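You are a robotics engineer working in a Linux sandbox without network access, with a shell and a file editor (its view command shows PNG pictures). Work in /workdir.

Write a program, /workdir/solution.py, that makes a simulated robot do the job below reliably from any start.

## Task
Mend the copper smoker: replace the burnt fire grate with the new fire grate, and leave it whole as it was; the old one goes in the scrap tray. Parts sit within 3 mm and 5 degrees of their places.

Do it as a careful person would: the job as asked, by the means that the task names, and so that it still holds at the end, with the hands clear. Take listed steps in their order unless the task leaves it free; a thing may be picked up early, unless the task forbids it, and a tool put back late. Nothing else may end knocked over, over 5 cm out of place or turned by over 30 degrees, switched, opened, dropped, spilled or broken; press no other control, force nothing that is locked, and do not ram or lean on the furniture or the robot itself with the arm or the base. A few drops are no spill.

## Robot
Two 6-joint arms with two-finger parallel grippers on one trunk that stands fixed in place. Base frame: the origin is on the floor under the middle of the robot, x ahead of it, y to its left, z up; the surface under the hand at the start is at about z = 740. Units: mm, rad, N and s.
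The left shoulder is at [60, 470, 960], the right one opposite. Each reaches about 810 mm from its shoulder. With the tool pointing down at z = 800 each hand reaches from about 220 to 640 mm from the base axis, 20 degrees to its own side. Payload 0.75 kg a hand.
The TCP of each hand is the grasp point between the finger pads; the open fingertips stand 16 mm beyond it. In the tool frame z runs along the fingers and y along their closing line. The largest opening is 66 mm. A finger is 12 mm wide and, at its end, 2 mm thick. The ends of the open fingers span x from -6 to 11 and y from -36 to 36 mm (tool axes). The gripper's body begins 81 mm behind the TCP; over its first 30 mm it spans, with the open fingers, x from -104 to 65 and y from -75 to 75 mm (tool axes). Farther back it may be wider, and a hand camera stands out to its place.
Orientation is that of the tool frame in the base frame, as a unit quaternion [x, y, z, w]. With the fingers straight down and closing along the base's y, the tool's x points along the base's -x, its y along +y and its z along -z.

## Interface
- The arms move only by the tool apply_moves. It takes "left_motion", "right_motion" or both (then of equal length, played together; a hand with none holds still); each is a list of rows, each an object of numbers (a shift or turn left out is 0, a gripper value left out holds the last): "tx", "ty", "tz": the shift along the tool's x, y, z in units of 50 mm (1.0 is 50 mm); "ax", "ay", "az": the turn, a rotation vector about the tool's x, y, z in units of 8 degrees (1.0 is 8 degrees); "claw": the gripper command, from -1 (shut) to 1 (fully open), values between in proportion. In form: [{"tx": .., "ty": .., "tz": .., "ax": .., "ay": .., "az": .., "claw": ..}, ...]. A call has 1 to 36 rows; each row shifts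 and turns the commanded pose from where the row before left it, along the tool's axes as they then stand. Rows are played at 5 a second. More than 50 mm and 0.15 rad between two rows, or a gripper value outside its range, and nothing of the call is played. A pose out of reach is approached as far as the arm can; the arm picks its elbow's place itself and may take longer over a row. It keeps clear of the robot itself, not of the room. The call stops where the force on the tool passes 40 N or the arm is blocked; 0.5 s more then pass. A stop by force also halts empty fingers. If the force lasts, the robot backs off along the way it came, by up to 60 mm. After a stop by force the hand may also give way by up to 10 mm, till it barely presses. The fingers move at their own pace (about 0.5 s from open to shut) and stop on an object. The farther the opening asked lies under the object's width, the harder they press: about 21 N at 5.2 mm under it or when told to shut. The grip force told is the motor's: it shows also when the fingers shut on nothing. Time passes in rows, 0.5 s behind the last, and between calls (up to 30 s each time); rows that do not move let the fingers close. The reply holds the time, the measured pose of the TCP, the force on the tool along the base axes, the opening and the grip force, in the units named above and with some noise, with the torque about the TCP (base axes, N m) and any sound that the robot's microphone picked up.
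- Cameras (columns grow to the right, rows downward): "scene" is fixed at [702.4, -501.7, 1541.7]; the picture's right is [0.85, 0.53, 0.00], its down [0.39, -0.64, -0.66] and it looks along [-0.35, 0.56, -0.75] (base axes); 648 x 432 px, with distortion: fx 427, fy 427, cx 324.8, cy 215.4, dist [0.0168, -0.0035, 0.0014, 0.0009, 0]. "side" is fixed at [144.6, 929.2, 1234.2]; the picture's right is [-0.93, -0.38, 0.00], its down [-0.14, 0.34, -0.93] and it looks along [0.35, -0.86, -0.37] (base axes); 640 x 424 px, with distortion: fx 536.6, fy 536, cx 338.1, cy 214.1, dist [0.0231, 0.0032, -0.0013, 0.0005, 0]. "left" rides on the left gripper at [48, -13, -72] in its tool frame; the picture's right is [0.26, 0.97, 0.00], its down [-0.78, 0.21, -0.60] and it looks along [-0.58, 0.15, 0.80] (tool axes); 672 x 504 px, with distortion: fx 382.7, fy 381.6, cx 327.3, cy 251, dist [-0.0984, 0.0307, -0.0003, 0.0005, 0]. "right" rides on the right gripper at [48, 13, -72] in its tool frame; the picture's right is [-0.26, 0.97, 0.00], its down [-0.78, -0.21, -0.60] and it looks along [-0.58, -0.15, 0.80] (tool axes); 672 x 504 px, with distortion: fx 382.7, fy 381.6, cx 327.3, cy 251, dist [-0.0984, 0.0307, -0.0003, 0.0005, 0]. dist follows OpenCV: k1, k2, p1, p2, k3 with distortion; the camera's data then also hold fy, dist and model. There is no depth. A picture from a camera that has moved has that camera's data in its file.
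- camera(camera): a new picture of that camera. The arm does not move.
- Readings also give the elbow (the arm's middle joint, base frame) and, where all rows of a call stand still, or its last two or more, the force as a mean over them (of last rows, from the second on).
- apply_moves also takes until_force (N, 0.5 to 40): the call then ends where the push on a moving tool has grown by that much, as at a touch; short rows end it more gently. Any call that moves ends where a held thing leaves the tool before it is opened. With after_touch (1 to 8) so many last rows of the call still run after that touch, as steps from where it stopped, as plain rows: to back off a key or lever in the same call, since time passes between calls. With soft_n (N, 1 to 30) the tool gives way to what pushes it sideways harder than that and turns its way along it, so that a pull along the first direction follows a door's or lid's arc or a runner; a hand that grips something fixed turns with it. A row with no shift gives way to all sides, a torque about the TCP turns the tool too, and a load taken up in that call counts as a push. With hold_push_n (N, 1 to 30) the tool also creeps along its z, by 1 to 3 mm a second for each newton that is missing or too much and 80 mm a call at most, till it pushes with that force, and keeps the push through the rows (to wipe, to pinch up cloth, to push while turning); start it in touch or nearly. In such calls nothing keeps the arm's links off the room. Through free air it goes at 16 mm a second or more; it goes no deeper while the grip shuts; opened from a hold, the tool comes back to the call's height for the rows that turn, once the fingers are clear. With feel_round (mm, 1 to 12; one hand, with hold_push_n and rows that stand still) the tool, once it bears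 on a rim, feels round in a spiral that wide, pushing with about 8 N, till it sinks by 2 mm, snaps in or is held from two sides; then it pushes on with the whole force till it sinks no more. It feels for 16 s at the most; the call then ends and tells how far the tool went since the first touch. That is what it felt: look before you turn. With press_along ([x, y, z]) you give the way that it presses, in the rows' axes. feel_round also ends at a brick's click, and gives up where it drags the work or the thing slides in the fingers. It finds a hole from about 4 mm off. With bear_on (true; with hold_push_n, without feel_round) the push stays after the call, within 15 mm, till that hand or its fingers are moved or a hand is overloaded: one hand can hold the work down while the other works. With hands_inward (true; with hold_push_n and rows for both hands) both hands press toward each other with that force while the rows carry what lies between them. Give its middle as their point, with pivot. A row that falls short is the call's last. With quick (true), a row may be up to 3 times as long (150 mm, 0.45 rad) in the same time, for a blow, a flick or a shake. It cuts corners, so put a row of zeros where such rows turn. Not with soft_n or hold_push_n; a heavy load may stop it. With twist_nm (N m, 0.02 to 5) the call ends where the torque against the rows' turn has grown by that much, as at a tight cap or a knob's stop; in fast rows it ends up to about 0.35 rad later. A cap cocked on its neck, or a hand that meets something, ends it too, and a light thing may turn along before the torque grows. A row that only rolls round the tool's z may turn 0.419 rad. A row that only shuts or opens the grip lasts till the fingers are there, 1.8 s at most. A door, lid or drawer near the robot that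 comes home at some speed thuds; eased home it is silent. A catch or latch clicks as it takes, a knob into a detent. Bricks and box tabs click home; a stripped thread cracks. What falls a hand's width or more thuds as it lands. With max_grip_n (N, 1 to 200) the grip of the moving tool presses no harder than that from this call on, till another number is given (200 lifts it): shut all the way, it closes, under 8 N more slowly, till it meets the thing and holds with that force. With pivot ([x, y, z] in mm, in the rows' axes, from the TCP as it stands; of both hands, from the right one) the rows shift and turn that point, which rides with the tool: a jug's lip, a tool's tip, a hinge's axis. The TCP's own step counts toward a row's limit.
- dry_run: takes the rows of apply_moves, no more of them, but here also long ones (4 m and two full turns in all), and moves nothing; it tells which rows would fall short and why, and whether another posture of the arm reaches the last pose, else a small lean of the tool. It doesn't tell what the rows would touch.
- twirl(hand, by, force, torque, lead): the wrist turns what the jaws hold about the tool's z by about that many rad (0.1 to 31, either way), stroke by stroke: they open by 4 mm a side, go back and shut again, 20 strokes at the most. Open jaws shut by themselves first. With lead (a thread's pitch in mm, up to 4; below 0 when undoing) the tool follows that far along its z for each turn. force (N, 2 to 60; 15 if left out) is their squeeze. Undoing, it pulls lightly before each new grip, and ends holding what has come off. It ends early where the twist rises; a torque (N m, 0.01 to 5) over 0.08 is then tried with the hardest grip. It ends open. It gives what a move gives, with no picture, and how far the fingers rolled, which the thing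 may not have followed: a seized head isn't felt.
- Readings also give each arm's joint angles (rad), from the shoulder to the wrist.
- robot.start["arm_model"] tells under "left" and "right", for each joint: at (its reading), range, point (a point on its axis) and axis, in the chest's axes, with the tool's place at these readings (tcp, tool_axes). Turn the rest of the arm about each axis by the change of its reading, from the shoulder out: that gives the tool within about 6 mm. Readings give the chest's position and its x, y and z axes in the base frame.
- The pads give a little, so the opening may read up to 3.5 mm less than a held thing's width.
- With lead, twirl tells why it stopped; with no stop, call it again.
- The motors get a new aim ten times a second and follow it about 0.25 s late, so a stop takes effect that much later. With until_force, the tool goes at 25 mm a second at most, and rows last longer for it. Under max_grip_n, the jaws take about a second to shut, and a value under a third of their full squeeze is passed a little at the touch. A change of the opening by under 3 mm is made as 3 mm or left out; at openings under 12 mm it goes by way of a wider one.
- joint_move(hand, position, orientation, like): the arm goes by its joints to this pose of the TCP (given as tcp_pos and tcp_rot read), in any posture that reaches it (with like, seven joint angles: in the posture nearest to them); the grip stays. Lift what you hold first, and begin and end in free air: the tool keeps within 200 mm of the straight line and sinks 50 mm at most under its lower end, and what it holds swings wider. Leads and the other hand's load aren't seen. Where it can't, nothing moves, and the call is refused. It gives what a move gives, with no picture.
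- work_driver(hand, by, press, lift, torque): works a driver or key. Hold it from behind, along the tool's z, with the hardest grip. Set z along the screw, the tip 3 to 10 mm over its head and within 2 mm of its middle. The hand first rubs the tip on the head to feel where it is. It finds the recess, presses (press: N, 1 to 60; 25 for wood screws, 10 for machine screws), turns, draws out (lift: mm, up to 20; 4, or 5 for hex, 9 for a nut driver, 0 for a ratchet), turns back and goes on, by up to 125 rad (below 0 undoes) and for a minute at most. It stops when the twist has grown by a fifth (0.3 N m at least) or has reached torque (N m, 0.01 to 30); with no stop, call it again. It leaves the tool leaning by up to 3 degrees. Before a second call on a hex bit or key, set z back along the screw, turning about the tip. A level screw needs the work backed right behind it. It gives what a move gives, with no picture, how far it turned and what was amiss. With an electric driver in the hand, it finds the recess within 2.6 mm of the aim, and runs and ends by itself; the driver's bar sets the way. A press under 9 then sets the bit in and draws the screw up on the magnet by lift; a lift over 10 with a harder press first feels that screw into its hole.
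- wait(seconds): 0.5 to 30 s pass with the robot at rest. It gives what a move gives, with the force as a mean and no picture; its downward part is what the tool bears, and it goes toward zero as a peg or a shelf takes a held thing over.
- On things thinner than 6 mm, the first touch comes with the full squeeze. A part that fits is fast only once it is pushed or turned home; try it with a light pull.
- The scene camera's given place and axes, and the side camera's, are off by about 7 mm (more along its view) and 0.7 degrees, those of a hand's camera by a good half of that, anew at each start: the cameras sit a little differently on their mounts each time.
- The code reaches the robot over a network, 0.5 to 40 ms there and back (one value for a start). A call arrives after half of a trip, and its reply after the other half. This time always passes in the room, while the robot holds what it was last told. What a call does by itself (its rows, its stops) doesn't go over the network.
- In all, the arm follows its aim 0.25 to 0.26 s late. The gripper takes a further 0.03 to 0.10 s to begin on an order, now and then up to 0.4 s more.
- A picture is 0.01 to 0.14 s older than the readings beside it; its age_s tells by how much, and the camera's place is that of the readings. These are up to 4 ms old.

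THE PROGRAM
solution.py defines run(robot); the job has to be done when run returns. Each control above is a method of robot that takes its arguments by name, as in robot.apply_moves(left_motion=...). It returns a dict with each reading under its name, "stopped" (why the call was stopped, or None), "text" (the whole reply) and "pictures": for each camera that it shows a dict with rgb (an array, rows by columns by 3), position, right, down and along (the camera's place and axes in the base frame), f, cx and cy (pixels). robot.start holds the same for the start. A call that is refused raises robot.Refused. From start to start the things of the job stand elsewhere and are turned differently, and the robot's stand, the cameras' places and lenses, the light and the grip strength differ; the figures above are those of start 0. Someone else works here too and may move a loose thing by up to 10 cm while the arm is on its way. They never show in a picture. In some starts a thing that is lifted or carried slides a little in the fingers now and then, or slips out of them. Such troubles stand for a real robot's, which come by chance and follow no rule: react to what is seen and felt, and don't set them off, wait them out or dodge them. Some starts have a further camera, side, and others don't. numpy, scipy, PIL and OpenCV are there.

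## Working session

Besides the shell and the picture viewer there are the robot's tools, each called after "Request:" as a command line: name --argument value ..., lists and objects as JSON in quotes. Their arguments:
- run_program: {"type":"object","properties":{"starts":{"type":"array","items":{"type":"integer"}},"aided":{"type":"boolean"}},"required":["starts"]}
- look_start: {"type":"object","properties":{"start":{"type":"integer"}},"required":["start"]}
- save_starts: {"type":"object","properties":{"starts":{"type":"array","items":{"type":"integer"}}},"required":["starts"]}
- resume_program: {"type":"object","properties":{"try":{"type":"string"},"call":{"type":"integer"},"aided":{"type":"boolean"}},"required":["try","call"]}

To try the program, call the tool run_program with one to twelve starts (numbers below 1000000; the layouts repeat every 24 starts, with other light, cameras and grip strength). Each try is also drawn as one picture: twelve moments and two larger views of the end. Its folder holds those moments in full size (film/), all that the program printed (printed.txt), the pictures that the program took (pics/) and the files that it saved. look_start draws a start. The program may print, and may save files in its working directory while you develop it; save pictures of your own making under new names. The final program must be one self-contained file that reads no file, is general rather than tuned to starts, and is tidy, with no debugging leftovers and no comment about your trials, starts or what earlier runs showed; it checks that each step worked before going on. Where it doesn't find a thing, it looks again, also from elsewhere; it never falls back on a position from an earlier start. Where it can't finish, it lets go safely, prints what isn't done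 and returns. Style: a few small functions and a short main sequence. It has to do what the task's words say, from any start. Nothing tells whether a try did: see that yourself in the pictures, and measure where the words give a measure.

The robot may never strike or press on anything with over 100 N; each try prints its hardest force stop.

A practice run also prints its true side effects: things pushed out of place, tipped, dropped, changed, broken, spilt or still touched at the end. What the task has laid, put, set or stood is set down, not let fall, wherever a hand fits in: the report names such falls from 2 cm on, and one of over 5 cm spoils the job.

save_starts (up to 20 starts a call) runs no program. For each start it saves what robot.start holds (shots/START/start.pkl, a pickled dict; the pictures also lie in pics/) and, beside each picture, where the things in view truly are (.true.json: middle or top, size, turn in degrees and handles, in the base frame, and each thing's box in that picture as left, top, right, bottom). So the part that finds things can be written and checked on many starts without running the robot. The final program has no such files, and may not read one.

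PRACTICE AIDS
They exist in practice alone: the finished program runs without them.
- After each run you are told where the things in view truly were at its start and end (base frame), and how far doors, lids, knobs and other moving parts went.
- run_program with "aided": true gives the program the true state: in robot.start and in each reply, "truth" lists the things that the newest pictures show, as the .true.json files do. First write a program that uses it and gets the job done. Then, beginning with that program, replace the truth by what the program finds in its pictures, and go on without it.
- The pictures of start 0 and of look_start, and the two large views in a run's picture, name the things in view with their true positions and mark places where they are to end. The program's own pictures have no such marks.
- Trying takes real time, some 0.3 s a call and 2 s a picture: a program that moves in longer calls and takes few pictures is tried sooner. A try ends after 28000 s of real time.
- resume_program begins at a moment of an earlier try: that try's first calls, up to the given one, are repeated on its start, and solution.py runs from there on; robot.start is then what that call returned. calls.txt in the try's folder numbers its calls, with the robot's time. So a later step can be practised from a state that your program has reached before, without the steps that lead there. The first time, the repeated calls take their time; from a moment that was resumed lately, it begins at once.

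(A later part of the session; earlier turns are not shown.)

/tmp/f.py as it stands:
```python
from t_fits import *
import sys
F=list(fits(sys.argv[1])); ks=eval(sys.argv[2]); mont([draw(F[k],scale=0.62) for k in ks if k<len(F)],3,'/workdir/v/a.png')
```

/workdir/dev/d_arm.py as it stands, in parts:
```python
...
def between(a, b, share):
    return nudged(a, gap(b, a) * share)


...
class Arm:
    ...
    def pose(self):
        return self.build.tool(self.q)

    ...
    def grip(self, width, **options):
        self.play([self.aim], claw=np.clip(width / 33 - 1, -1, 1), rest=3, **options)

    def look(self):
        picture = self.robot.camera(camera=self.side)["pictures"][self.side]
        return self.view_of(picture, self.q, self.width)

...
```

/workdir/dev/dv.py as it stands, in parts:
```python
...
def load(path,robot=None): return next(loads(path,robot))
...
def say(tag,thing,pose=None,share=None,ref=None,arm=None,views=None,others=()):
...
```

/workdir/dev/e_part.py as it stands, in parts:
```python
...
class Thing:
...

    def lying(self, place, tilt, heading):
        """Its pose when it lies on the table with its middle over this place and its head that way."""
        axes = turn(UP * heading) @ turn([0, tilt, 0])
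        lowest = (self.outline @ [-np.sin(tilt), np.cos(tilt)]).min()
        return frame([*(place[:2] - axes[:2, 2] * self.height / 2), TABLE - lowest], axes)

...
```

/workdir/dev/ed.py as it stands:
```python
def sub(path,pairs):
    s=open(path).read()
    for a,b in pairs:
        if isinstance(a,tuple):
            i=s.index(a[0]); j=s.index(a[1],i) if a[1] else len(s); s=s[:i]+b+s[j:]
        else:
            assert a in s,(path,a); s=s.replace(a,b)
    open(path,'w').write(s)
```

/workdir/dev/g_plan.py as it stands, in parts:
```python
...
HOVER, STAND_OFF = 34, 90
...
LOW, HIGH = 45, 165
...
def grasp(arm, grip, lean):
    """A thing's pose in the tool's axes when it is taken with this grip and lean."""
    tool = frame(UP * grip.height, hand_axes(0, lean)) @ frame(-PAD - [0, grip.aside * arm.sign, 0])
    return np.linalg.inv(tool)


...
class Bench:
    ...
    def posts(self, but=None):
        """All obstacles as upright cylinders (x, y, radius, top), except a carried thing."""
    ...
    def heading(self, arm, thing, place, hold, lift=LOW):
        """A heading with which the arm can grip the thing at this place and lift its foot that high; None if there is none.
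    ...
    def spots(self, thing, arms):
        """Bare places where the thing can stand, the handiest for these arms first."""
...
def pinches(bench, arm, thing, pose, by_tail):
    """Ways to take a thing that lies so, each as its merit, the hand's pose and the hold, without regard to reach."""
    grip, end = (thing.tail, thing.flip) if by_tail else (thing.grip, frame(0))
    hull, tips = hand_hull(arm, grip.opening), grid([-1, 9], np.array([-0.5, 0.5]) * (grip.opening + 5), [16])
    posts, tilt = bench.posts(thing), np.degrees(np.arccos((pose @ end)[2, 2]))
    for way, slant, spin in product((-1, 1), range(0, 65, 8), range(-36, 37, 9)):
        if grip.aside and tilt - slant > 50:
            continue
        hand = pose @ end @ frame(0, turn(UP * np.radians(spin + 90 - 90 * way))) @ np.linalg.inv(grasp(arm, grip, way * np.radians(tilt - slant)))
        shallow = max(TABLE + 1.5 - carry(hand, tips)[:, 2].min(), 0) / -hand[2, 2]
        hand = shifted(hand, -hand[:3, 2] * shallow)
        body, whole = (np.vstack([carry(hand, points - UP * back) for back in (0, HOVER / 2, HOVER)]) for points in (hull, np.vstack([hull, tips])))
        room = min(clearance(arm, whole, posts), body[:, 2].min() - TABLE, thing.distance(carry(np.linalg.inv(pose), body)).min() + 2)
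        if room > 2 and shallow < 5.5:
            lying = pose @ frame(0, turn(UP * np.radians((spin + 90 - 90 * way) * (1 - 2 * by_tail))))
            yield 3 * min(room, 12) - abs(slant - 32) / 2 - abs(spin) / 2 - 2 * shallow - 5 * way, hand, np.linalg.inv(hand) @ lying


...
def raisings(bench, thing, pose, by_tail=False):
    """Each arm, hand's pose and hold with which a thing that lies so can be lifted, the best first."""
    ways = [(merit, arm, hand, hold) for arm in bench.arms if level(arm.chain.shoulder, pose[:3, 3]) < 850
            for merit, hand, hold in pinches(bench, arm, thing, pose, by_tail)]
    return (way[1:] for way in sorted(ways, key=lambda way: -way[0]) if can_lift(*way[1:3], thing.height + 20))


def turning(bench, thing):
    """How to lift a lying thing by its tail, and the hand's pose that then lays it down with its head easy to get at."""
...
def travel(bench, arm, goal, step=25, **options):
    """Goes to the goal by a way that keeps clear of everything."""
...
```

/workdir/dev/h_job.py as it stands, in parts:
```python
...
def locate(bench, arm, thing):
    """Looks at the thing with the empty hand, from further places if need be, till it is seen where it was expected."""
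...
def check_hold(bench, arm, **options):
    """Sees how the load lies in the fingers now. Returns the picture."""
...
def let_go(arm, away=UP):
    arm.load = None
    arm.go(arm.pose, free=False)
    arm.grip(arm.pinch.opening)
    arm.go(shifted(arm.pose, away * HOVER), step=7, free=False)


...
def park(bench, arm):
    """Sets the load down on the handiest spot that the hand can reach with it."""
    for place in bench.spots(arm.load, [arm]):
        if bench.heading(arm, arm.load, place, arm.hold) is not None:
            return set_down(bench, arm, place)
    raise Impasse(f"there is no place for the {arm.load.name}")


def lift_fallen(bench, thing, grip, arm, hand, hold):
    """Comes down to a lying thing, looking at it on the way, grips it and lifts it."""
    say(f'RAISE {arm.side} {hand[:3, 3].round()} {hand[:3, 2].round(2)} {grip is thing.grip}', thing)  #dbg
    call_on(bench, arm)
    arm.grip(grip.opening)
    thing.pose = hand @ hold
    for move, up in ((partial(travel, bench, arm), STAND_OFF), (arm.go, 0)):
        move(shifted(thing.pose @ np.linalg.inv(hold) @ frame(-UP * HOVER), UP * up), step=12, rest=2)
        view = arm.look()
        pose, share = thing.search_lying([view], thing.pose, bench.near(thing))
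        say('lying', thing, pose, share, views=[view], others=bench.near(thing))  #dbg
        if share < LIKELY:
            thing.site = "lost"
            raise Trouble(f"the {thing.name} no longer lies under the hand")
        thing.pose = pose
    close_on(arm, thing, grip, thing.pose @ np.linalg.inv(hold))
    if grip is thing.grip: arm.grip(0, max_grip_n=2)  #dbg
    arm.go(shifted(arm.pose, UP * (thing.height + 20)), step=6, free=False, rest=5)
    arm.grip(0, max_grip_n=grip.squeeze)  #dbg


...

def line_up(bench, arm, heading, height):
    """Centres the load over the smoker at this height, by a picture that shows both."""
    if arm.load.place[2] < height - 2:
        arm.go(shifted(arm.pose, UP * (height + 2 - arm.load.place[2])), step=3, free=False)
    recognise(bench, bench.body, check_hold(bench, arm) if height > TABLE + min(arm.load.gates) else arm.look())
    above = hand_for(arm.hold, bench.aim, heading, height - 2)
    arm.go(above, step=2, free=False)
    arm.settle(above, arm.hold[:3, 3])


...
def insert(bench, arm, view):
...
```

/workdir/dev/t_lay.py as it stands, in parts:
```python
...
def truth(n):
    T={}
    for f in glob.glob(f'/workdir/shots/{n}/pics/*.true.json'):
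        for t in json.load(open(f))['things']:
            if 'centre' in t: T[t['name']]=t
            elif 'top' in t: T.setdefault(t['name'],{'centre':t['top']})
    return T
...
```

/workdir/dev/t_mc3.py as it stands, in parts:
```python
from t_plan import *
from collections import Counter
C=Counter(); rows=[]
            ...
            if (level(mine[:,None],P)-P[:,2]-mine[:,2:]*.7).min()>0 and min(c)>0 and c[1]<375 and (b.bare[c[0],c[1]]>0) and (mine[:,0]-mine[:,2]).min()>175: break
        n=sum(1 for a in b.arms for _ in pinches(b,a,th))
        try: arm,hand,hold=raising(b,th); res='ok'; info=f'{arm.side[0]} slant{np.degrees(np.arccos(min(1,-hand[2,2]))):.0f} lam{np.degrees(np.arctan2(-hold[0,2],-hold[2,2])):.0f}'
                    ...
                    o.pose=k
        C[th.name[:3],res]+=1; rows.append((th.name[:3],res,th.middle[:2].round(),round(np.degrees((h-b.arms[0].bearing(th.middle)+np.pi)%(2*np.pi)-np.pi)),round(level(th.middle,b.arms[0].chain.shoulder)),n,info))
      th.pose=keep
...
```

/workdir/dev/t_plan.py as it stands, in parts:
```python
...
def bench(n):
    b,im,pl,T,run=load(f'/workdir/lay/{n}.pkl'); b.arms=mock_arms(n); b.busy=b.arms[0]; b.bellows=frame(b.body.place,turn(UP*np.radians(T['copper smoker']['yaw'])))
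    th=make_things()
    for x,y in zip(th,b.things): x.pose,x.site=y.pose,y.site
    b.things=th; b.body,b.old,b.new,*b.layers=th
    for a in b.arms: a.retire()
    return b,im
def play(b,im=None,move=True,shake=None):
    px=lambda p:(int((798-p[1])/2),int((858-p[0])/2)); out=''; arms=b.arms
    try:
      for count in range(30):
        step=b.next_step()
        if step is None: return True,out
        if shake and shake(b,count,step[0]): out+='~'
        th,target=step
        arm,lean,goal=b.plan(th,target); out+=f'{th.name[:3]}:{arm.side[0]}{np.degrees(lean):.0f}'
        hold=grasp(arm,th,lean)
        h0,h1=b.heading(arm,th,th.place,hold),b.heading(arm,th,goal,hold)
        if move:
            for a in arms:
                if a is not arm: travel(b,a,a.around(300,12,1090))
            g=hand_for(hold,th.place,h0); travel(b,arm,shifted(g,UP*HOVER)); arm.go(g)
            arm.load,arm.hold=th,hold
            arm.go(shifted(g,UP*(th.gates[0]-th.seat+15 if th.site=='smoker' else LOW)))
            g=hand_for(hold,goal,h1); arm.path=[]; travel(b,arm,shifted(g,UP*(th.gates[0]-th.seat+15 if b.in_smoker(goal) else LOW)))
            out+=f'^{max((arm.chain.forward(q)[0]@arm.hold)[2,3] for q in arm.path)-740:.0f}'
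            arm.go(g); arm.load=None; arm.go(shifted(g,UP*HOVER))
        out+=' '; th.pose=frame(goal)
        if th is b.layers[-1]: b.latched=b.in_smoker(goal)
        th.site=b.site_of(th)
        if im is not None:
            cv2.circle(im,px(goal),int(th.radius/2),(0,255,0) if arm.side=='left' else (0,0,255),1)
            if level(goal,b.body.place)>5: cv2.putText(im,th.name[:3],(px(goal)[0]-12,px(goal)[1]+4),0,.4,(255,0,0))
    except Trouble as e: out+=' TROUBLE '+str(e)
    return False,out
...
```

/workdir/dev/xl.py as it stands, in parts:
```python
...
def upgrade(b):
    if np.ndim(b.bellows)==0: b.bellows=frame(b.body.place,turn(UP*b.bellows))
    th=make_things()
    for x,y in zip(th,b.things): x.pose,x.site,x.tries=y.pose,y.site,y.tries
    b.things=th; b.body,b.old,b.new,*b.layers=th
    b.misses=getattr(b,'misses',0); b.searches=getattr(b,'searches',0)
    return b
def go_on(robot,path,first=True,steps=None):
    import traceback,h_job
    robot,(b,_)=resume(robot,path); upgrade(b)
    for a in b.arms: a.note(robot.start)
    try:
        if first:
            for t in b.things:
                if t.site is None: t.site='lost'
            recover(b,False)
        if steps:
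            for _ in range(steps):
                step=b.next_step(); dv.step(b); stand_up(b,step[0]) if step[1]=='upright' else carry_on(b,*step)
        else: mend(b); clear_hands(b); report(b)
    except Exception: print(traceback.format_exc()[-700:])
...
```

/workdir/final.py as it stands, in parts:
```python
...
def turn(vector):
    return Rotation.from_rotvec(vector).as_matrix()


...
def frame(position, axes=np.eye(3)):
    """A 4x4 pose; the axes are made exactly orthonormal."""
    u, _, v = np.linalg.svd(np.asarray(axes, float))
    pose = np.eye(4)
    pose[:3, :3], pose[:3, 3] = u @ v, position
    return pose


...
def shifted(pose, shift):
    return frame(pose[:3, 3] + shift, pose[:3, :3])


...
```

```bash
cd /workdir && ./py - <<'E'
from ed import sub
sub('/workdir/dev/g_plan.py',[
('''    posts, tilt = bench.posts(thing), np.degrees(np.arccos((pose @ end)[2, 2]))
''','''    posts, head = bench.posts(thing), pose @ frame(0, turn(UP * np.arctan2(-pose[2, 1], -pose[2, 0]))) @ end
    tilt = np.degrees(np.arccos(head[2, 2]))
'''),
('''        hand = pose @ end @ frame(0, turn(UP * np.radians(spin + 90 - 90 * way))) @ np.linalg.inv(grasp(arm, grip, way * np.radians(tilt - slant)))
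''','''        spun = head @ frame(0, turn(UP * np.radians(spin + 90 - 90 * way)))
        hand = spun @ np.linalg.inv(grasp(arm, grip, way * np.radians(tilt - slant)))
'''),
('''            lying = pose @ frame(0, turn(UP * np.radians((spin + 90 - 90 * way) * (1 - 2 * by_tail))))
''',''),
('np.linalg.inv(hand) @ lying','np.linalg.inv(hand) @ spun @ end'),
])
sub('/workdir/dev/t_plan.py',[('grasp(arm,th,lean)','grasp(arm,th.grip,lean)')])
s=open('/workdir/dev/t_mc3.py').read()
i=s.index("        n=sum(1 for a"); j=s.index("        C[th.name")
s=s[:i]+'''        t0=time.time(); n=0
        way=next(raisings(b,th,th.pose),None); res='ok'; info=''
        if not way:
            try:
                w,laid=turning(b,th); res='turn'; th.pose=laid@w[2]; way=next(raisings(b,th,th.pose))
            except Trouble: res='FAIL'; n=len(list(raisings(b,th,th.pose,True)))
        if way:
            arm,hand,hold=way; arm.load=th; arm.hold=hold
            ok=[k for k,p in enumerate(b.spots(th,[arm])) if b.heading(arm,th,p,hold) is not None][:1]; arm.load=None
            info=f'{arm.side[0]} slant{np.degrees(np.arccos(min(1,-hand[2,2]))):.0f} lam{np.degrees(np.arctan2(-hold[0,2],-hold[2,2])):.0f} {ok}'
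            if not ok: res+='-nopark'
        info+=f' {time.time()-t0:.0f}s'
'''+s[j:]
s=s.replace('from collections','import time\nfrom collections')
open('/workdir/dev/t_mc3.py','w').write(s)
E
head -20 dev/t_plan.py; (timeout 550 ./py dev/t_mc3.py 0 3 > /tmp/m1.txt 2>&1 &  timeout 550 ./py dev/t_mc3.py 3 6 > /tmp/m2.txt 2>&1; wait); cat /tmp/m1.txt | head -50; tail -1 /tmp/m2.txt
```

```text
import sys,time,glob
from g_plan import *
from dv import *
from mock import mock_arms
def bench(n):
    b,im,pl,T,run=load(f'/workdir/lay/{n}.pkl'); b.arms=mock_arms(n); b.busy=b.arms[0]; b.bellows=frame(b.body.place,turn(UP*np.radians(T['copper smoker']['yaw'])))
    th=make_things()
    for x,y in zip(th,b.things): x.pose,x.site=y.pose,y.site
    b.things=th; b.body,b.old,b.new,*b.layers=th
    for a in b.arms: a.retire()
    return b,im
def play(b,im=None,move=True,shake=None):
    px=lambda p:(int((798-p[1])/2),int((858-p[0])/2)); out=''; arms=b.arms
    try:
      for count in range(30):
        step=b.next_step()
        if step is None: return True,out
        if shake and shake(b,count,step[0]): out+='~'
        th,target=step
        arm,lean,goal=b.plan(th,target); out+=f'{th.name[:3]}:{arm.side[0]}{np.degrees(lean):.0f}'
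Traceback (most recent call last):
  File "/workdir/dev/t_mc3.py", line 6, in <module>
    r=np.random.default_rng(seed); b,_=bench(seed%24)
                                       ~~~~~^^^^^^^^^
  File "/workdir/dev/t_plan.py", line 10, in bench
    for a in b.arms: a.retire()
                     ^^^^^^^^
AttributeError: 'Arm' object has no attribute 'retire'
AttributeError: 'Arm' object has no attribute 'retire'
```

```bash
cd /workdir && sed -i 's/a\.retire()/a.go(a.home)/g; s/arm\.retire()/arm.go(arm.home)/g;s/o\.retire()/o.go(o.home)/g' dev/t_plan.py dev/t_mc*.py && grep -n retire dev/t_plan.py dev/t_mc*.py; (timeout 550 ./py dev/t_mc3.py 0 3 > /tmp/m1.txt 2>&1 &  timeout 550 ./py dev/t_mc3.py 3 6 > /tmp/m2.txt 2>&1; wait); cat /tmp/m1.txt | head -50; tail -1 /tmp/m2.txt
```

```text
new turn [340. 516.] 88 284 0 l slant32 lam-73 [0] 4s
new ok [438. -43.] 30 637 0 r slant9 lam106 [0] 2s
new ok-nopark [325.  49.] -107 497 0 l slant9 lam-106 [] 1s
new turn-nopark [340. 516.] 129 284 0 l slant0 lam-106 [] 3s
lin ok [500. 358.] 86 454 0 l slant64 lam-26 [0] 0s
lin FAIL [348. 242.] -143 367 0  1s
lin ok [497. 428.] 93 439 0 l slant48 lam42 [0] 1s
lin ok [370. 216.] -107 400 0 l slant65 lam-26 [0] 1s
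fue turn [340. 516.] -42 284 0 l slant20 lam-82 [0] 4s
fue ok [262. 248.] -77 300 0 l slant27 lam-90 [0] 1s
fue ok [296. 255.] 153 319 0 l slant24 lam-74 [0] 1s
fue FAIL [282. 233.] -105 325 18  4s
fun ok-nopark [496. 487.] 30 436 0 l slant32 lam-85 [] 1s
fun turn-nopark [372. 420.] -73 316 0 l slant16 lam-117 [] 3s
fun ok-nopark [462. 492.] 64 403 0 l slant41 lam-85 [] 1s
fun turn-nopark [372. 436.] -92 314 0 l slant8 lam-117 [] 2s
new ok [389. -45.] 40 611 0 r slant0 lam106 [0] 2s
new ok [441.  68.] 56 554 0 l slant12 lam-97 [0] 1s
new ok-nopark [375. -64.] -17 620 0 r slant0 lam-106 [] 1s
new turn-nopark [340.  20.] -157 530 0 l slant0 lam-106 [] 3s
lin FAIL [311. 326.] 131 289 5  1s
lin FAIL [296. 256.] -134 319 0  1s
lin FAIL [440. 149.] -10 497 0  1s
lin FAIL [379. 171.] 46 437 0  1s
fue ok [456. 371.] 1 409 0 l slant24 lam-74 [0] 1s
fue ok [321. 362.] 175 283 0 l slant0 lam-90 [0] 1s
fue turn [276. 612.] 81 259 0 l slant18 lam-90 [0] 4s
fue ok [378. 470.] 2 318 0 l slant43 lam-50 [0] 1s
fun turn-nopark [436. 564.] -146 388 0 l slant16 lam-101 [] 1s
fun ok-nopark [297. 523.] 143 243 0 l slant26 lam-109 [] 1s
fun ok [390. 483.] 121 331 0 l slant40 lam-77 [0] 1s
fun ok-nopark [398. 443.] -81 339 0 l slant24 lam-117 [] 1s
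new turn-nopark [308. 788.] -171 403 0 l slant9 lam-106 [] 2s
new turn [308. 788.] -14 403 0 l slant32 lam-74 [0] 2s
new turn [308. 788.] -136 403 0 l slant32 lam-73 [0] 2s
new turn [ 452. -284.] 169 850 0 r slant8 lam-98 [0] 2s
lin FAIL [361. 325.] 43 335 0  1s
lin FAIL [341. 297.] 34 331 0  0s
lin turn [308. 788.] 57 403 0 l slant49 lam42 [0] 1s
lin FAIL [260. 243.] -34 303 0  0s
fue ok [495. 309.] 39 464 0 l slant0 lam-90 [0] 1s
fue ok [466. 424.] 98 409 0 l slant16 lam-74 [4] 1s
fue ok [488. 208.] -39 502 0 l slant36 lam66 [0] 1s
fue FAIL [442. 364.] 120 397 6  1s
fun turn-nopark [388. 452.] -62 329 0 l slant0 lam-117 [] 1s
fun ok-nopark [297. 499.] 134 240 0 l slant18 lam-109 [] 1s
fun ok-nopark [288. 449.] 158 229 0 l slant16 lam-117 [] 1s
fun ok-nopark [406. 461.] 72 346 0 l slant24 lam-93 [] 1s
[(('fue', 'FAIL'), 2), (('fue', 'ok'), 8), (('fue', 'turn'), 2), (('fun', 'ok'), 1), (('fun', 'ok-nopark'), 7), (('fun', 'turn-nopark'), 4), (('lin', 'FAIL'), 8), (('lin', 'ok'), 3), (('lin', 'turn'), 1), (('new', 'ok'), 3), (('new', 'ok-nopark'), 2), (('new', 'turn'), 4), (('new', 'turn-nopark'), 3)]
[(('fue', 'FAIL'), 2), (('fue', 'ok'), 9), (('fue', 'turn'), 1), (('fun', 'ok-nopark'), 5), (('fun', 'turn-nopark'), 7), (('lin', 'FAIL'), 8), (('lin', 'ok'), 2), (('lin', 'turn'), 2), (('new', 'FAIL'), 2), (('new', 'ok'), 6), (('new', 'ok-nopark'), 1), (('new', 'turn'), 1), (('new', 'turn-nopark'), 2)]
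```

```bash
cd /workdir && ./py - <<'E'
from xl import *
n,tr,(b,_)=load('/workdir/runs/039_start62/ck530.pkl'); upgrade(b)
th=b.layers[-1]
w,laid=turning(b,th); print(w[0].side,w[1].round(2),laid.round(2),(laid@w[2]).round(2),sep='\n')
E
```

```text
left
[[ -0.69   0.43   0.58 368.33]
 [  0.33   0.9   -0.27 231.13]
 [ -0.64   0.    -0.77 807.64]
 [  0.     0.     0.     1.  ]]
[[ -0.75   0.23   0.63 332.23]
 [  0.18   0.97  -0.15 339.43]
 [ -0.64   0.    -0.77 807.64]
 [  0.     0.     0.     1.  ]]
[[  0.44  -0.23   0.87 338.37]
 [ -0.1   -0.97  -0.21 383.7 ]
 [  0.89  -0.    -0.45 802.07]
 [  0.     0.     0.     1.  ]]
```

Request:
resume_program --try "039_start62" --call 530 --aided true

```text
start 62: the program ran to its end; ended at 965 s after 0 calls; force stops 0; side effects: none; picture: runs/049_start62/film.png
truly, at the start (base frame, mm): copper smoker middle [442.0, 125.0, 807.0], turned 25.0 degrees; new fire grate middle [391.0, -102.0, 810.0], turned 66.0 degrees; smoker funnel top middle [412.0, 110.0, 905.0], turned 25.0 degrees; scrap tray top [496.0, -255.0, 744.0], turned -86.0 degrees; scrap tray middle [496.0, -255.0, 757.0], turned -86.0 degrees
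truly, at the end (base frame, mm): copper smoker middle [428.0, 121.0, 807.0], turned 26.0 degrees; new fire grate middle [398.0, 108.0, 814.0], turned 105.0 degrees; steel fire liner middle [398.0, 108.0, 820.0], turned 31.0 degrees; fuel cartridge middle [398.0, 108.0, 829.0], turned 25.0 degrees; spark screen middle [398.0, 106.0, 898.0], turned 25.0 degrees; smoker funnel top middle [428.0, 251.0, 777.0], turned 61.0 degrees; burnt fire grate middle [499.0, -256.0, 814.0], turned -30.0 degrees; scrap tray top [496.0, -255.0, 744.0], turned -86.0 degrees; smoker leaflet middle [690.0, 435.0, 873.0], turned -89.0 degrees; scrap tray middle [496.0, -255.0, 757.0], turned -86.0 degrees
ns)
    ~~~~~~~~~^^^^^^^^^^^^^^^^^
  File "/workdir/dev/d_arm.py", line 128, in play
    self.note(self.robot.apply_moves(**{self.side + "_motion": rows}, **options))
              ^^^^^^^^^^^^^^^^^^^^^^
AttributeError: 'NoneType' object has no attribute 'apply_moves'

During handling of the above exception, another exception occurred:

Traceback (most recent call last):
  File "/workdir/dev/xl.py", line 23, in go_on
    else: mend(b); clear_hands(b); report(b)
          ~~~~^^^
  File "/workdir/dev/h_job.py", line 433, in mend
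    except (Trouble, bench.busy.robot.Refused) as trouble:
                     ^^^^^^^^^^^^^^^^^^^^^^^^
AttributeError: 'NoneType' object has no attribute 'Refused'
```

```bash
cd /workdir && sed -i 's/    for a in b.arms: a.note(robot.start)/    for a in b.arms: a.robot=robot; a.note(robot.start)/' dev/xl.py
```

```text
(no output)
```

Request:
resume_program --try "039_start62" --call 530 --aided true

```text
start 62: the program ran to its end; ended at 1114 s after 79 calls; force stops 0; side effects: none; picture: runs/050_start62/film.png
truly, at the start (base frame, mm): copper smoker middle [442.0, 125.0, 807.0], turned 25.0 degrees; new fire grate middle [391.0, -102.0, 810.0], turned 66.0 degrees; smoker funnel top middle [412.0, 110.0, 905.0], turned 25.0 degrees; scrap tray top [496.0, -255.0, 744.0], turned -86.0 degrees; scrap tray middle [496.0, -255.0, 757.0], turned -86.0 degrees
truly, at the end (base frame, mm): copper smoker middle [428.0, 121.0, 807.0], turned 26.0 degrees; steel fire liner middle [398.0, 108.0, 820.0], turned 31.0 degrees; fuel cartridge middle [398.0, 108.0, 829.0], turned 25.0 degrees; spark screen middle [398.0, 106.0, 898.0], turned 25.0 degrees; smoker funnel top middle [398.0, 107.0, 905.0], turned 71.0 degrees; burnt fire grate middle [499.0, -256.0, 814.0], turned -30.0 degrees; scrap tray top [496.0, -255.0, 744.0], turned -86.0 degrees; scrap tray middle [496.0, -255.0, 757.0], turned -86.0 degrees; smoker leaflet middle [690.0, 435.0, 873.0], turned -89.0 degrees
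light 16.1 2.2
grasp force 16.2 2.2
  !! 560 stopped in row 24 (left hand): the held thing left the tool; the commanded pose is now the measured one {} []
SLIP funnel top [333. 373. 910.] 1041.8
Mishap: the funnel top slipped out of the fingers
grasp force 27.5 23.0
grasp force 27.2 23.0
grasp force 27.0 23.0
grasp force 27.3 23.0
grasp force 26.9 23.0
Done: the smoker is whole, with its new grate, and the burnt one is in the tray.
```

```bash
cd /workdir && cat runs/050_start62/log.txt | cut -c1-150 | head -60;  ./py /tmp/f.py 050_start62 "range(9)"
```

```text
CK 530 smo
RAISE left [368. 231. 808.] [ 0.58 -0.27 -0.77] False fun
lying fun @385.0 274.1 801.9 d(1.4 1.0 -0.2) t(45.4 -23.7) 0.61
lying fun @385.2 274.1 802.1 d(0.2 -0.1 0.2) t(46.3 -22.6) 0.54
grip fun @385.7 274.6 801.5 d(0.6 0.6 -0.6) t(46.5 -22.2) 2.20 F(-4.4 4.5 2.6) n540 
hold fun @334.6 384.2 847.9 d(-3.2 0.3 1.1) t(49.9 -11.4) 0.39 F(1.6 -1.2 2.2) n544 
TRUTH lying fun F(1.5 2.3 -6.8) n549  true 381.0 367.0 699.0 t118 body 397.9 106.3 740.0 t0 me 334.2 383.1 804.7
CK 549 smo
RAISE left [430. 360. 764.] [-0.52  0.12 -0.85] True fun
lying fun @332.0 373.9 804.6 d(-2.2 -9.2 -0.1) t(50.4 -6.1) 0.60
lying fun @332.2 373.9 804.4 d(0.2 -0.1 -0.2) t(50.4 -5.9) 0.49
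grip fun @332.7 373.2 804.2 d(0.5 -0.6 -0.2) t(50.5 -5.9) 24.00 F(-6.2 2.1 2.6) n558 
MISHAP the funnel top slipped out of the fingers smo
rec fun @338.9 369.1 737.4 d(5.8 -3.6 -2.6) t(0.0 -0.0) 0.09
WIDE fun @342.8 351.9 739.5 d(9.7 -20.8 -0.5) t(-0.1 0.1) 0.75
rec fun @343.1 351.9 738.9 d(0.3 -0.0 -0.6) t(-0.0 0.1) 0.80
FOUND table fun F(-8.2 3.6 -2.8) n568  true 342.0 351.0 740.0 t0 body 397.9 106.3 740.0 t0 me 343.1 351.9 738.9
CK 568 smo
PLAN left 0 [399. 108. 848.] fun
rec fun @342.7 352.0 738.9 d(-0.3 0.1 0.0) t(-0.0 0.0) 0.80
rec fun @342.5 352.0 740.2 d(-0.3 0.1 1.3) t(0.0 0.2) 0.72
grip fun @342.1 352.5 739.8 d(-0.4 0.5 -0.4) t(0.1 0.1) 23.80 F(-0.5 0.3 4.5) n575 
hold fun @337.2 353.4 772.4 d(-1.1 -1.4 -9.7) t(0.9 0.3) 0.51 F(-0.5 1.2 -8.0) n578 
hold fun @479.3 216.9 928.0 d(0.3 0.2 -0.8) t(0.0 -0.5) 0.64 F(-15.1 9.3 -8.7) n580 
rec smo @399.4 108.5 740.0 d(0.2 0.2 -0.0) t(-0.0 0.0) 0.93
hold fun @396.2 106.0 927.4 d(0.0 0.1 0.3) t(0.1 0.4) 0.65 F(-6.9 8.5 -5.9) n582 
low fun @398.7 107.9 918.5 d(-0.7 -0.6 -0.5) t(0.1 -0.1) 23.00 F(2.6 -1.7 3.3) n583 
hold fun @398.9 107.1 918.4 d(0.0 -0.0 -0.0) t(0.0 0.0) 0.65 F(2.6 -1.7 3.3) n584 
rec smo @399.4 108.5 740.0 d(0.0 0.0 0.0) t(0.0 0.0) 0.00
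low fun @398.6 108.9 899.8 d(-0.8 0.4 -7.2) t(0.4 -0.4) 23.00 F(10.8 -11.3 4.0) n590 
low fun @399.1 110.2 879.9 d(-0.3 1.6 -9.9) t(0.6 -0.8) 23.00 F(12.1 -11.2 2.9) n591 
low fun @399.1 109.9 860.3 d(-0.3 1.4 -6.7) t(0.4 -0.7) 23.00 F(13.2 -12.4 2.6) n592 
hold fun @399.4 109.1 868.9 d(0.1 -0.1 0.3) t(0.4 -0.5) 0.67 F(-2.2 2.5 -7.0) n594 
rec smo @399.4 108.5 740.0 d(0.0 0.0 0.0) t(0.0 0.0) 0.00
low fun @400.2 108.7 852.9 d(0.8 0.1 -2.1) t(-0.2 -0.1) 23.00 F(7.5 -8.7 1.9) n600 
press1.0 fun @399.6 109.3 851.7 d(0.2 0.8 111.7) t(-0.1 -0.1) 23.00 F(1.4 -3.3 2.5) n601 
press2.5 fun @399.7 109.5 848.7 d(0.3 1.0 108.7) t(-0.1 -0.1) 23.00 F(-4.9 3.0 3.2) n602 
press4.0 fun @400.0 109.8 847.7 d(0.6 1.3 107.7) t(-0.1 -0.3) 23.00 F(3.3 -3.6 14.8) n603 snap
rec fun @399.4 108.4 847.2 d(-0.6 -1.4 -0.5) t(0.0 0.1) 0.77
 + smo @398.8 108.5 740.0 d(-0.5 -0.0 0.0) t(0.0 -0.0) 0.58
TRUTH smoker fun F(10.5 -10.6 4.7) n608 snap true 398.0 107.0 848.0 t0 body 397.9 106.3 740.0 t0 me 399.4 108.4 847.2
```

View /workdir/v/a.png

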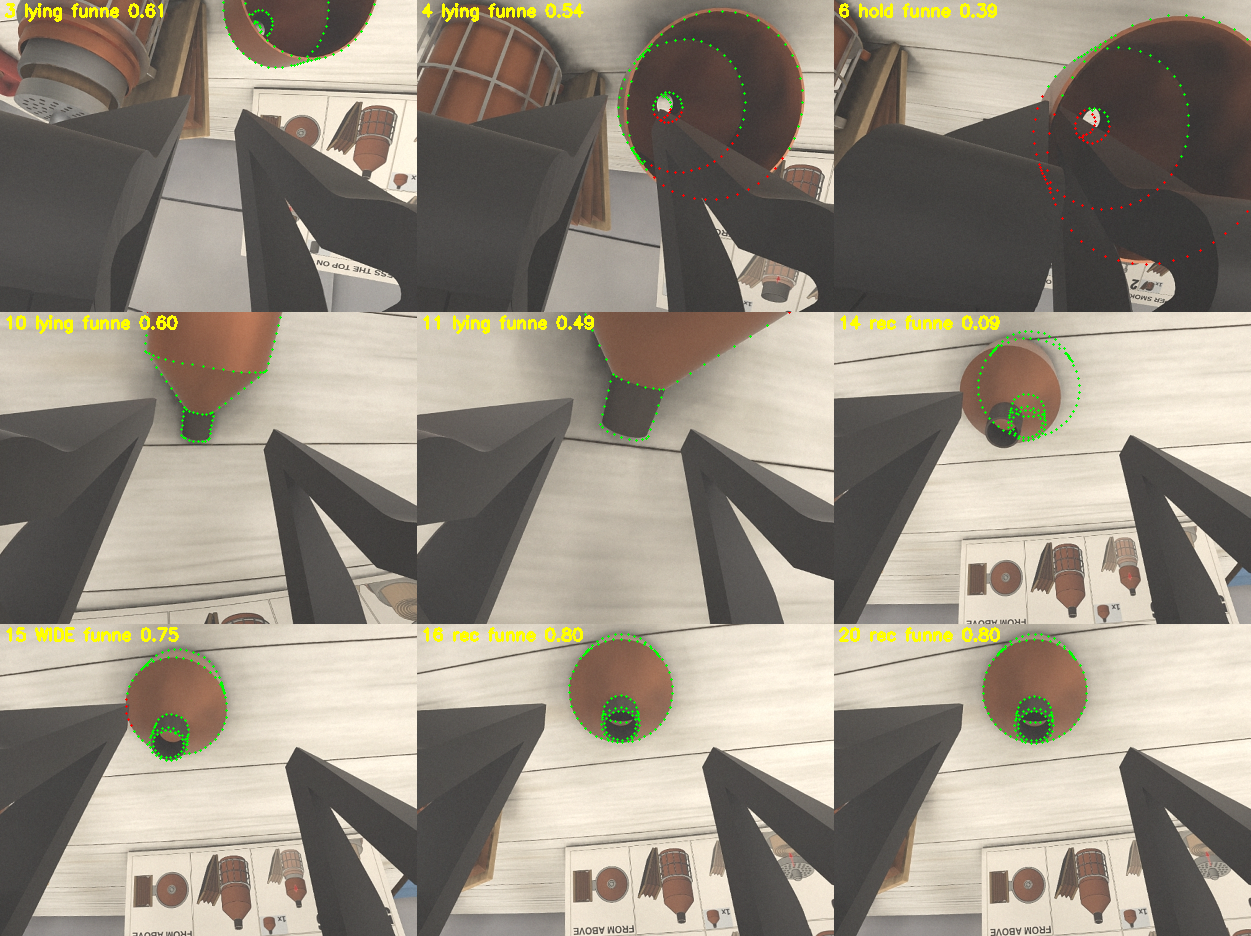

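```bash
cd /workdir && sed -i 's/if grip is thing.grip: arm.grip(0, max_grip_n=2)  #dbg/if grip is thing.grip: arm.grip(0, max_grip_n=dv.LIGHT)  #dbg/' dev/h_job.py && echo "LIGHT=6" >> dev/dv.py && cat > solution.py <<'E'
import sys; sys.path.insert(0,'/workdir/dev')
from xl import *
import h_job,dv
dv.LIGHT=6
go=Arm.go
def go2(a,*p,**k):
    go(a,*p,**k)
    if k.get('rest')==5: print('light',a.reply[a.side+'_grasp_force'],a.width)
Arm.go=go2
def run(robot): go_on(robot,'/workdir/runs/050_start62/ck549.pkl',first=False,steps=1)
E
```

```text
(no output)
```

Request:
resume_program --try "050_start62" --call 549 --aided true

```text
start 62: the program ran to its end; ended at 1042 s after 11 calls; force stops 0; side effects: none; picture: runs/051_start62/film.png
truly, at the start (base frame, mm): copper smoker middle [442.0, 125.0, 807.0], turned 25.0 degrees; new fire grate middle [391.0, -102.0, 810.0], turned 66.0 degrees; smoker funnel top middle [412.0, 110.0, 905.0], turned 25.0 degrees; scrap tray top [496.0, -255.0, 744.0], turned -86.0 degrees; scrap tray middle [496.0, -255.0, 757.0], turned -86.0 degrees
truly, at the end (base frame, mm): copper smoker middle [428.0, 121.0, 807.0], turned 26.0 degrees; steel fire liner middle [398.0, 108.0, 820.0], turned 31.0 degrees; fuel cartridge middle [398.0, 108.0, 829.0], turned 25.0 degrees; spark screen middle [398.0, 106.0, 898.0], turned 25.0 degrees; smoker funnel top middle [331.0, 367.0, 797.0], turned 105.0 degrees; burnt fire grate middle [499.0, -256.0, 814.0], turned -30.0 degrees; scrap tray top [496.0, -255.0, 744.0], turned -86.0 degrees; smoker leaflet middle [690.0, 435.0, 873.0], turned -89.0 degrees; scrap tray middle [496.0, -255.0, 757.0], turned -86.0 degrees
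  !! 560 stopped in row 23 (left hand): the held thing left the tool; the commanded pose is now the measured one {} []
SLIP funnel top [332. 372. 907.] 1041.7
^^^^^^^^^^^^^^^
  File "solution.py", line 7, in go2
    go(a,*p,**k)
    ~~^^^^^^^^^^
  File "/workdir/dev/d_arm.py", line 160, in go
    self.follow(path, **options)
    ~~~~~~~~~~~^^^^^^^^^^^^^^^^^
  File "/workdir/dev/d_arm.py", line 152, in follow
    self.play(aims, **options)
    ~~~~~~~~~^^^^^^^^^^^^^^^^^
  File "/workdir/dev/d_arm.py", line 128, in play
    self.note(self.robot.apply_moves(**{self.side + "_motion": rows}, **options))
    ~~~~~~~~~^^^^^^^^^^^^^^^^^^^^^^^^^^^^^^^^^^^^^^^^^^^^^^^^^^^^^^^^^^^^^^^^^^^^
  File "/workdir/dev/d_arm.py", line 82, in note
    raise Trouble(f"the {lost.name} slipped out of the fingers")
d_arm.Trouble: the funnel top slipped out of the fingers
```

```bash
cd /workdir && cat runs/051_start62/log.txt | cut -c1-150 | head -60;  ./py /tmp/f.py 051_start62 "range(2,8)"
```

```text
CK 549 smo
RAISE left [430. 360. 764.] [-0.52  0.12 -0.85] True fun
lying fun @332.3 373.6 804.8 d(-1.9 -9.5 0.1) t(50.5 -6.0) 0.57
lying fun @332.4 373.8 804.6 d(0.1 0.2 -0.2) t(50.5 -5.7) 0.43
grip fun @332.6 373.7 804.5 d(0.2 -0.1 -0.1) t(50.5 -5.7) 23.80 F(-6.8 2.4 2.7) n558 
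Traceback (most recent call last):
  File "/tmp/f.py", line 3, in <module>
    F=list(fits(sys.argv[1])); ks=eval(sys.argv[2]); mont([draw(F[k],scale=0.62) for k in ks if k<len(F)],3,'/workdir/v/a.png')
                                                     ~~~~^^^^^^^^^^^^^^^^^^^^^^^^^^^^^^^^^^^^^^^^^^^^^^^^^^^^^^^^^^^^^^^^^^^^^^
  File "/workdir/dev/t_fits.py", line 21, in mont
    h=max(i.shape[0] for i in imgs); w=max(i.shape[1] for i in imgs)
ValueError: max() iterable argument is empty
```

View /workdir/v/a.png

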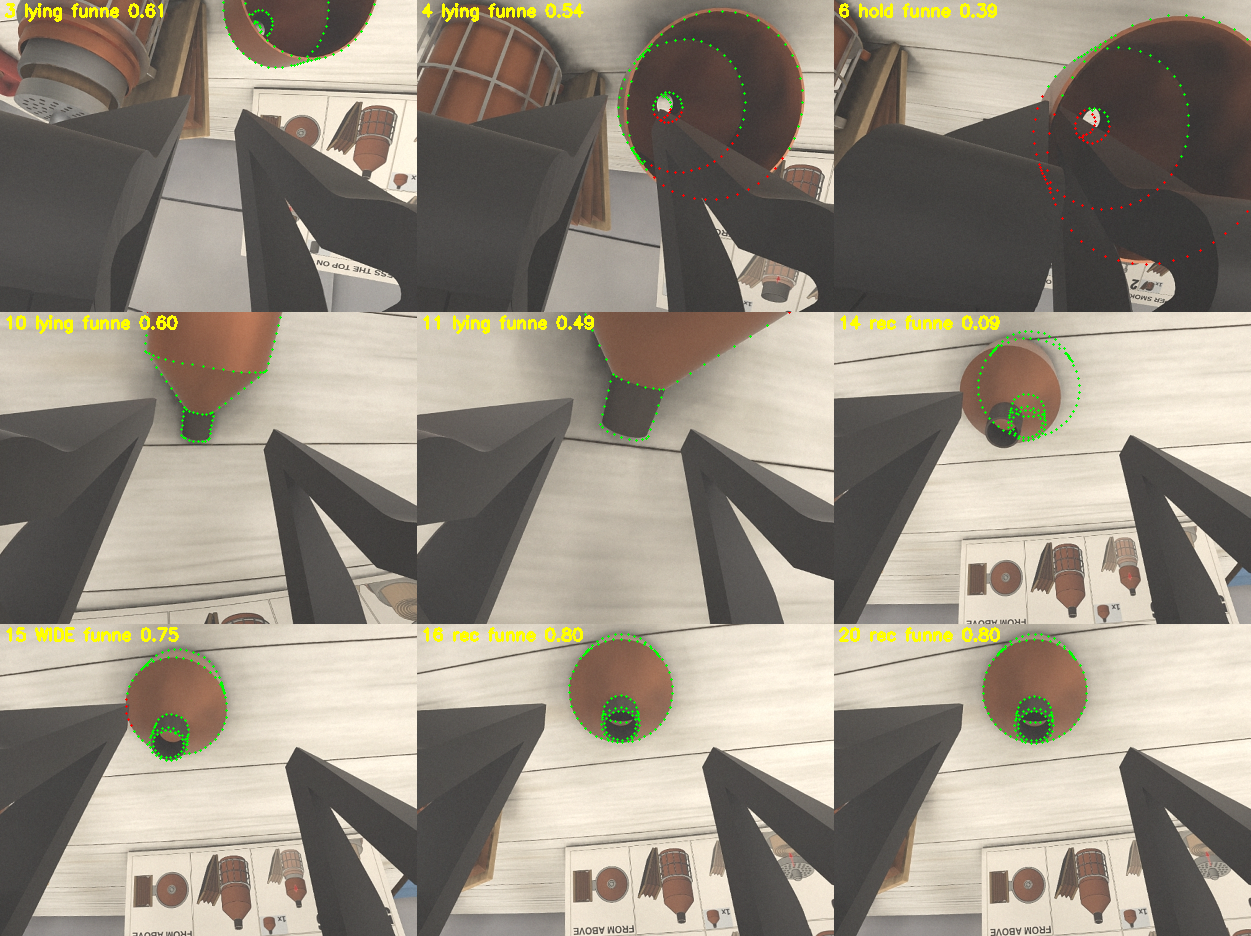

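```bash
cd /workdir && cat > solution.py <<'E'
import sys; sys.path.insert(0,'/workdir/dev')
from xl import *
import h_job,dv
dv.LIGHT=6
go=Arm.go
def go2(a,*p,**k):
    if k.get('rest')!=5: return go(a,*p,**k)
    s=a.pose
    for f in np.linspace(0,1,8)[1:]:
        go(a,between(s,p[0],f),step=6,free=False); a.look()
        t=[v for n,v in a.robot.truth.items() if 'funnel' in n][0]
        print(a.pose[:3,3].round(),a.reply[a.side+'_grasp_force'],a.width,t['centre'],t['tilt'])
Arm.go=go2
def run(robot): go_on(robot,'/workdir/runs/050_start62/ck549.pkl',first=False,steps=1)
E
```

```text
(no output)
```

Request:
resume_program --try "050_start62" --call 549 --aided true

```text
start 62: the program ran to its end; ended at 1045 s after 18 calls; force stops 0; side effects: none; picture: runs/052_start62/film.png
truly, at the start (base frame, mm): copper smoker middle [442.0, 125.0, 807.0], turned 25.0 degrees; new fire grate middle [391.0, -102.0, 810.0], turned 66.0 degrees; smoker funnel top middle [412.0, 110.0, 905.0], turned 25.0 degrees; scrap tray top [496.0, -255.0, 744.0], turned -86.0 degrees; scrap tray middle [496.0, -255.0, 757.0], turned -86.0 degrees
truly, at the end (base frame, mm): copper smoker middle [428.0, 121.0, 807.0], turned 26.0 degrees; steel fire liner middle [398.0, 108.0, 820.0], turned 31.0 degrees; fuel cartridge middle [398.0, 108.0, 829.0], turned 25.0 degrees; spark screen middle [398.0, 106.0, 898.0], turned 25.0 degrees; smoker funnel top middle [331.0, 379.0, 797.0], turned 99.0 degrees; burnt fire grate middle [499.0, -256.0, 814.0], turned -30.0 degrees; scrap tray top [496.0, -255.0, 744.0], turned -86.0 degrees; smoker leaflet middle [690.0, 435.0, 873.0], turned -89.0 degrees; scrap tray middle [496.0, -255.0, 757.0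], turned -86.0 degrees
[425. 364. 773.] 6.7 24.2 [373.0, 369.0, 781.0] 107
[427. 365. 793.] 6.1 24.2 [373.0, 371.0, 788.0] 87
[428. 363. 813.] 6.0 24.2 [374.0, 368.0, 800.0] 74
[429. 365. 832.] 6.4 24.1 [379.0, 371.0, 809.0] 58
  !! 567 stopped in row 7 (left hand): the held thing left the tool; the commanded pose is now the measured one {} []
SLIP funnel top [331. 376. 894.] 1045.3
n(s,p[0],f),step=6,free=False); a.look()
    ~~^^^^^^^^^^^^^^^^^^^^^^^^^^^^^^^^^^^^^^^
  File "/workdir/dev/d_arm.py", line 160, in go
    self.follow(path, **options)
    ~~~~~~~~~~~^^^^^^^^^^^^^^^^^
  File "/workdir/dev/d_arm.py", line 152, in follow
    self.play(aims, **options)
    ~~~~~~~~~^^^^^^^^^^^^^^^^^
  File "/workdir/dev/d_arm.py", line 128, in play
    self.note(self.robot.apply_moves(**{self.side + "_motion": rows}, **options))
    ~~~~~~~~~^^^^^^^^^^^^^^^^^^^^^^^^^^^^^^^^^^^^^^^^^^^^^^^^^^^^^^^^^^^^^^^^^^^^
  File "/workdir/dev/d_arm.py", line 82, in note
    raise Trouble(f"the {lost.name} slipped out of the fingers")
d_arm.Trouble: the funnel top slipped out of the fingers
```

```bash
cd /workdir && ./py - <<'E'
from ed import sub
sub('/workdir/dev/e_part.py',[
('''    def lying(self, place, tilt, heading):''','''    def depth(self, tilt):
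        """How far it reaches down from its foot's middle when it is tilted so."""
        return (self.outline @ [np.sin(tilt), -np.cos(tilt)]).max()

    def lying(self, place, tilt, heading):'''),
('''        lowest = (self.outline @ [-np.sin(tilt), np.cos(tilt)]).min()
''',''),
('TABLE - lowest], axes)','TABLE + self.depth(tilt)], axes)'),
])
sub('/workdir/dev/h_job.py',[
('def lift_fallen(','def grip_fallen('),
('looking at it on the way, grips it and lifts it."""','looking at it on the way, and grips it."""'),
(('    if grip is thing.grip: arm.grip(0, max_grip_n=dv','def line_up('),'''

def raise_head(bench, arm):
    """Lifts a lying load. At first the grip is light and the foot stays down, so that it swings toward the fingers."""
    thing = arm.load
    tilt, swing = np.arccos(thing.pose[2, 2]), np.arccos(-arm.hold[2, 2]) - np.radians(50)
    if swing > 0.2:
        before, after = (thing.depth(angle) + thing.grip.height * np.cos(angle) for angle in (tilt, tilt - swing))
        arm.grip(0, max_grip_n=5)
        arm.go(shifted(arm.pose, UP * (after - before)), step=4, free=False)
        arm.grip(0, max_grip_n=thing.grip.squeeze)
    arm.go(shifted(arm.pose, UP * LOW), step=6, free=False)
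    check_hold(bench, arm, swings=np.arctan2(thing.pose[2, 0], thing.pose[2, 2]) * np.linspace(0, 1, 45))


def stand_up(bench, thing):
    """Stands a fallen thing on the table again. If its head is out of reach, it is only laid another way round."""
    way = next(raisings(bench, thing, thing.pose), None)
    if way:
        grip_fallen(bench, thing, thing.grip, *way)
        raise_head(bench, bench.busy)
        park(bench, bench.busy)
        locate(bench, bench.busy, thing)
        say(f'TRUTH {thing.site}', thing, arm=bench.busy)  #dbg
    else:
        (arm, *way), laid = turning(bench, thing)
        grip_fallen(bench, thing, thing.tail, arm, *way)
        arm.go(shifted(arm.pose, UP * LOW), step=6, free=False)
        travel(bench, arm, shifted(laid, UP * LOW), step=15)
        arm.go(shifted(laid, UP * 10), shifted(laid, UP * 2), step=4, free=False)
        thing.site = "lying"
        let_go(arm, -laid[:3, 2])
        arm.go(shifted(arm.pose, UP * STAND_OFF))
        say(f'TRUTH {thing.site}', thing, arm=bench.busy)  #dbg


''')])
E
sed -i '/^LIGHT=6/d' dev/dv.py; cat > solution.py <<'E'
import sys; sys.path.insert(0,'/workdir/dev')
from xl import *
def run(robot): go_on(robot,'/workdir/runs/050_start62/ck549.pkl',first=False,steps=1)
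E
```

```text
(no output)
```

Request:
resume_program --try "050_start62" --call 549 --aided true

```text
start 62: the program ran to its end; ended at 1067 s after 25 calls; force stops 0; side effects: none; picture: runs/053_start62/film.png
truly, at the start (base frame, mm): copper smoker middle [442.0, 125.0, 807.0], turned 25.0 degrees; new fire grate middle [391.0, -102.0, 810.0], turned 66.0 degrees; smoker funnel top middle [412.0, 110.0, 905.0], turned 25.0 degrees; scrap tray top [496.0, -255.0, 744.0], turned -86.0 degrees; scrap tray middle [496.0, -255.0, 757.0], turned -86.0 degrees
truly, at the end (base frame, mm): copper smoker middle [428.0, 121.0, 807.0], turned 26.0 degrees; steel fire liner middle [398.0, 108.0, 820.0], turned 31.0 degrees; fuel cartridge middle [398.0, 108.0, 829.0], turned 25.0 degrees; spark screen middle [398.0, 106.0, 898.0], turned 25.0 degrees; smoker funnel top middle [340.0, 385.0, 797.0], turned 102.0 degrees; burnt fire grate middle [499.0, -256.0, 814.0], turned -30.0 degrees; scrap tray top [496.0, -255.0, 744.0], turned -86.0 degrees; smoker leaflet middle [690.0, 435.0, 873.0], turned -89.0 degrees; scrap tray middle [496.0, -255.0, 757.0], turned -86.0 degrees
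```

```bash
cd /workdir && cat runs/053_start62/log.txt | cut -c1-150 | head -60;  ./py /tmp/f.py 053_start62 "range(2,5)"
```

```text
CK 549 smo
RAISE left [430. 360. 764.] [-0.52  0.12 -0.85] True fun
lying fun @332.2 373.7 804.2 d(-2.0 -9.4 -0.4) t(50.5 -6.1) 0.53
lying fun @332.2 374.3 803.9 d(0.0 0.5 -0.3) t(50.5 -6.1) 0.48
grip fun @332.9 374.1 803.3 d(0.8 -0.1 -0.6) t(50.6 -6.1) 23.80 F(-9.0 2.0 3.8) n559 
hold fun @316.2 375.4 824.1 d(-14.5 1.6 -53.9) t(56.9 -5.8) 0.36 F(-2.0 0.6 -6.9) n564 
hold fun @339.0 385.7 787.1 d(-2.2 -0.7 0.1) t(0.8 0.6) 0.41 F(2.4 -0.2 1.0) n566 
low fun @340.5 386.0 777.7 d(0.5 -2.0 1.0) t(-0.4 0.3) 23.80 F(0.3 -1.7 3.3) n567 
low fun @340.1 387.2 748.3 d(0.1 -0.8 0.3) t(-0.1 -0.1) 23.80 F(1.7 -0.9 5.1) n568 
low fun @340.1 386.4 739.7 d(0.1 -1.6 -0.3) t(0.0 -0.1) 23.80 F(0.4 -0.1 5.6) n569 
rec fun @341.4 386.9 738.7 d(1.3 0.5 -1.0) t(-0.0 0.0) 0.79
TRUTH table fun F(-7.9 1.2 -3.1) n574  true 340.0 385.0 740.0 t0 body 397.9 106.3 740.0 t0 me 341.4 386.9 738.7
```

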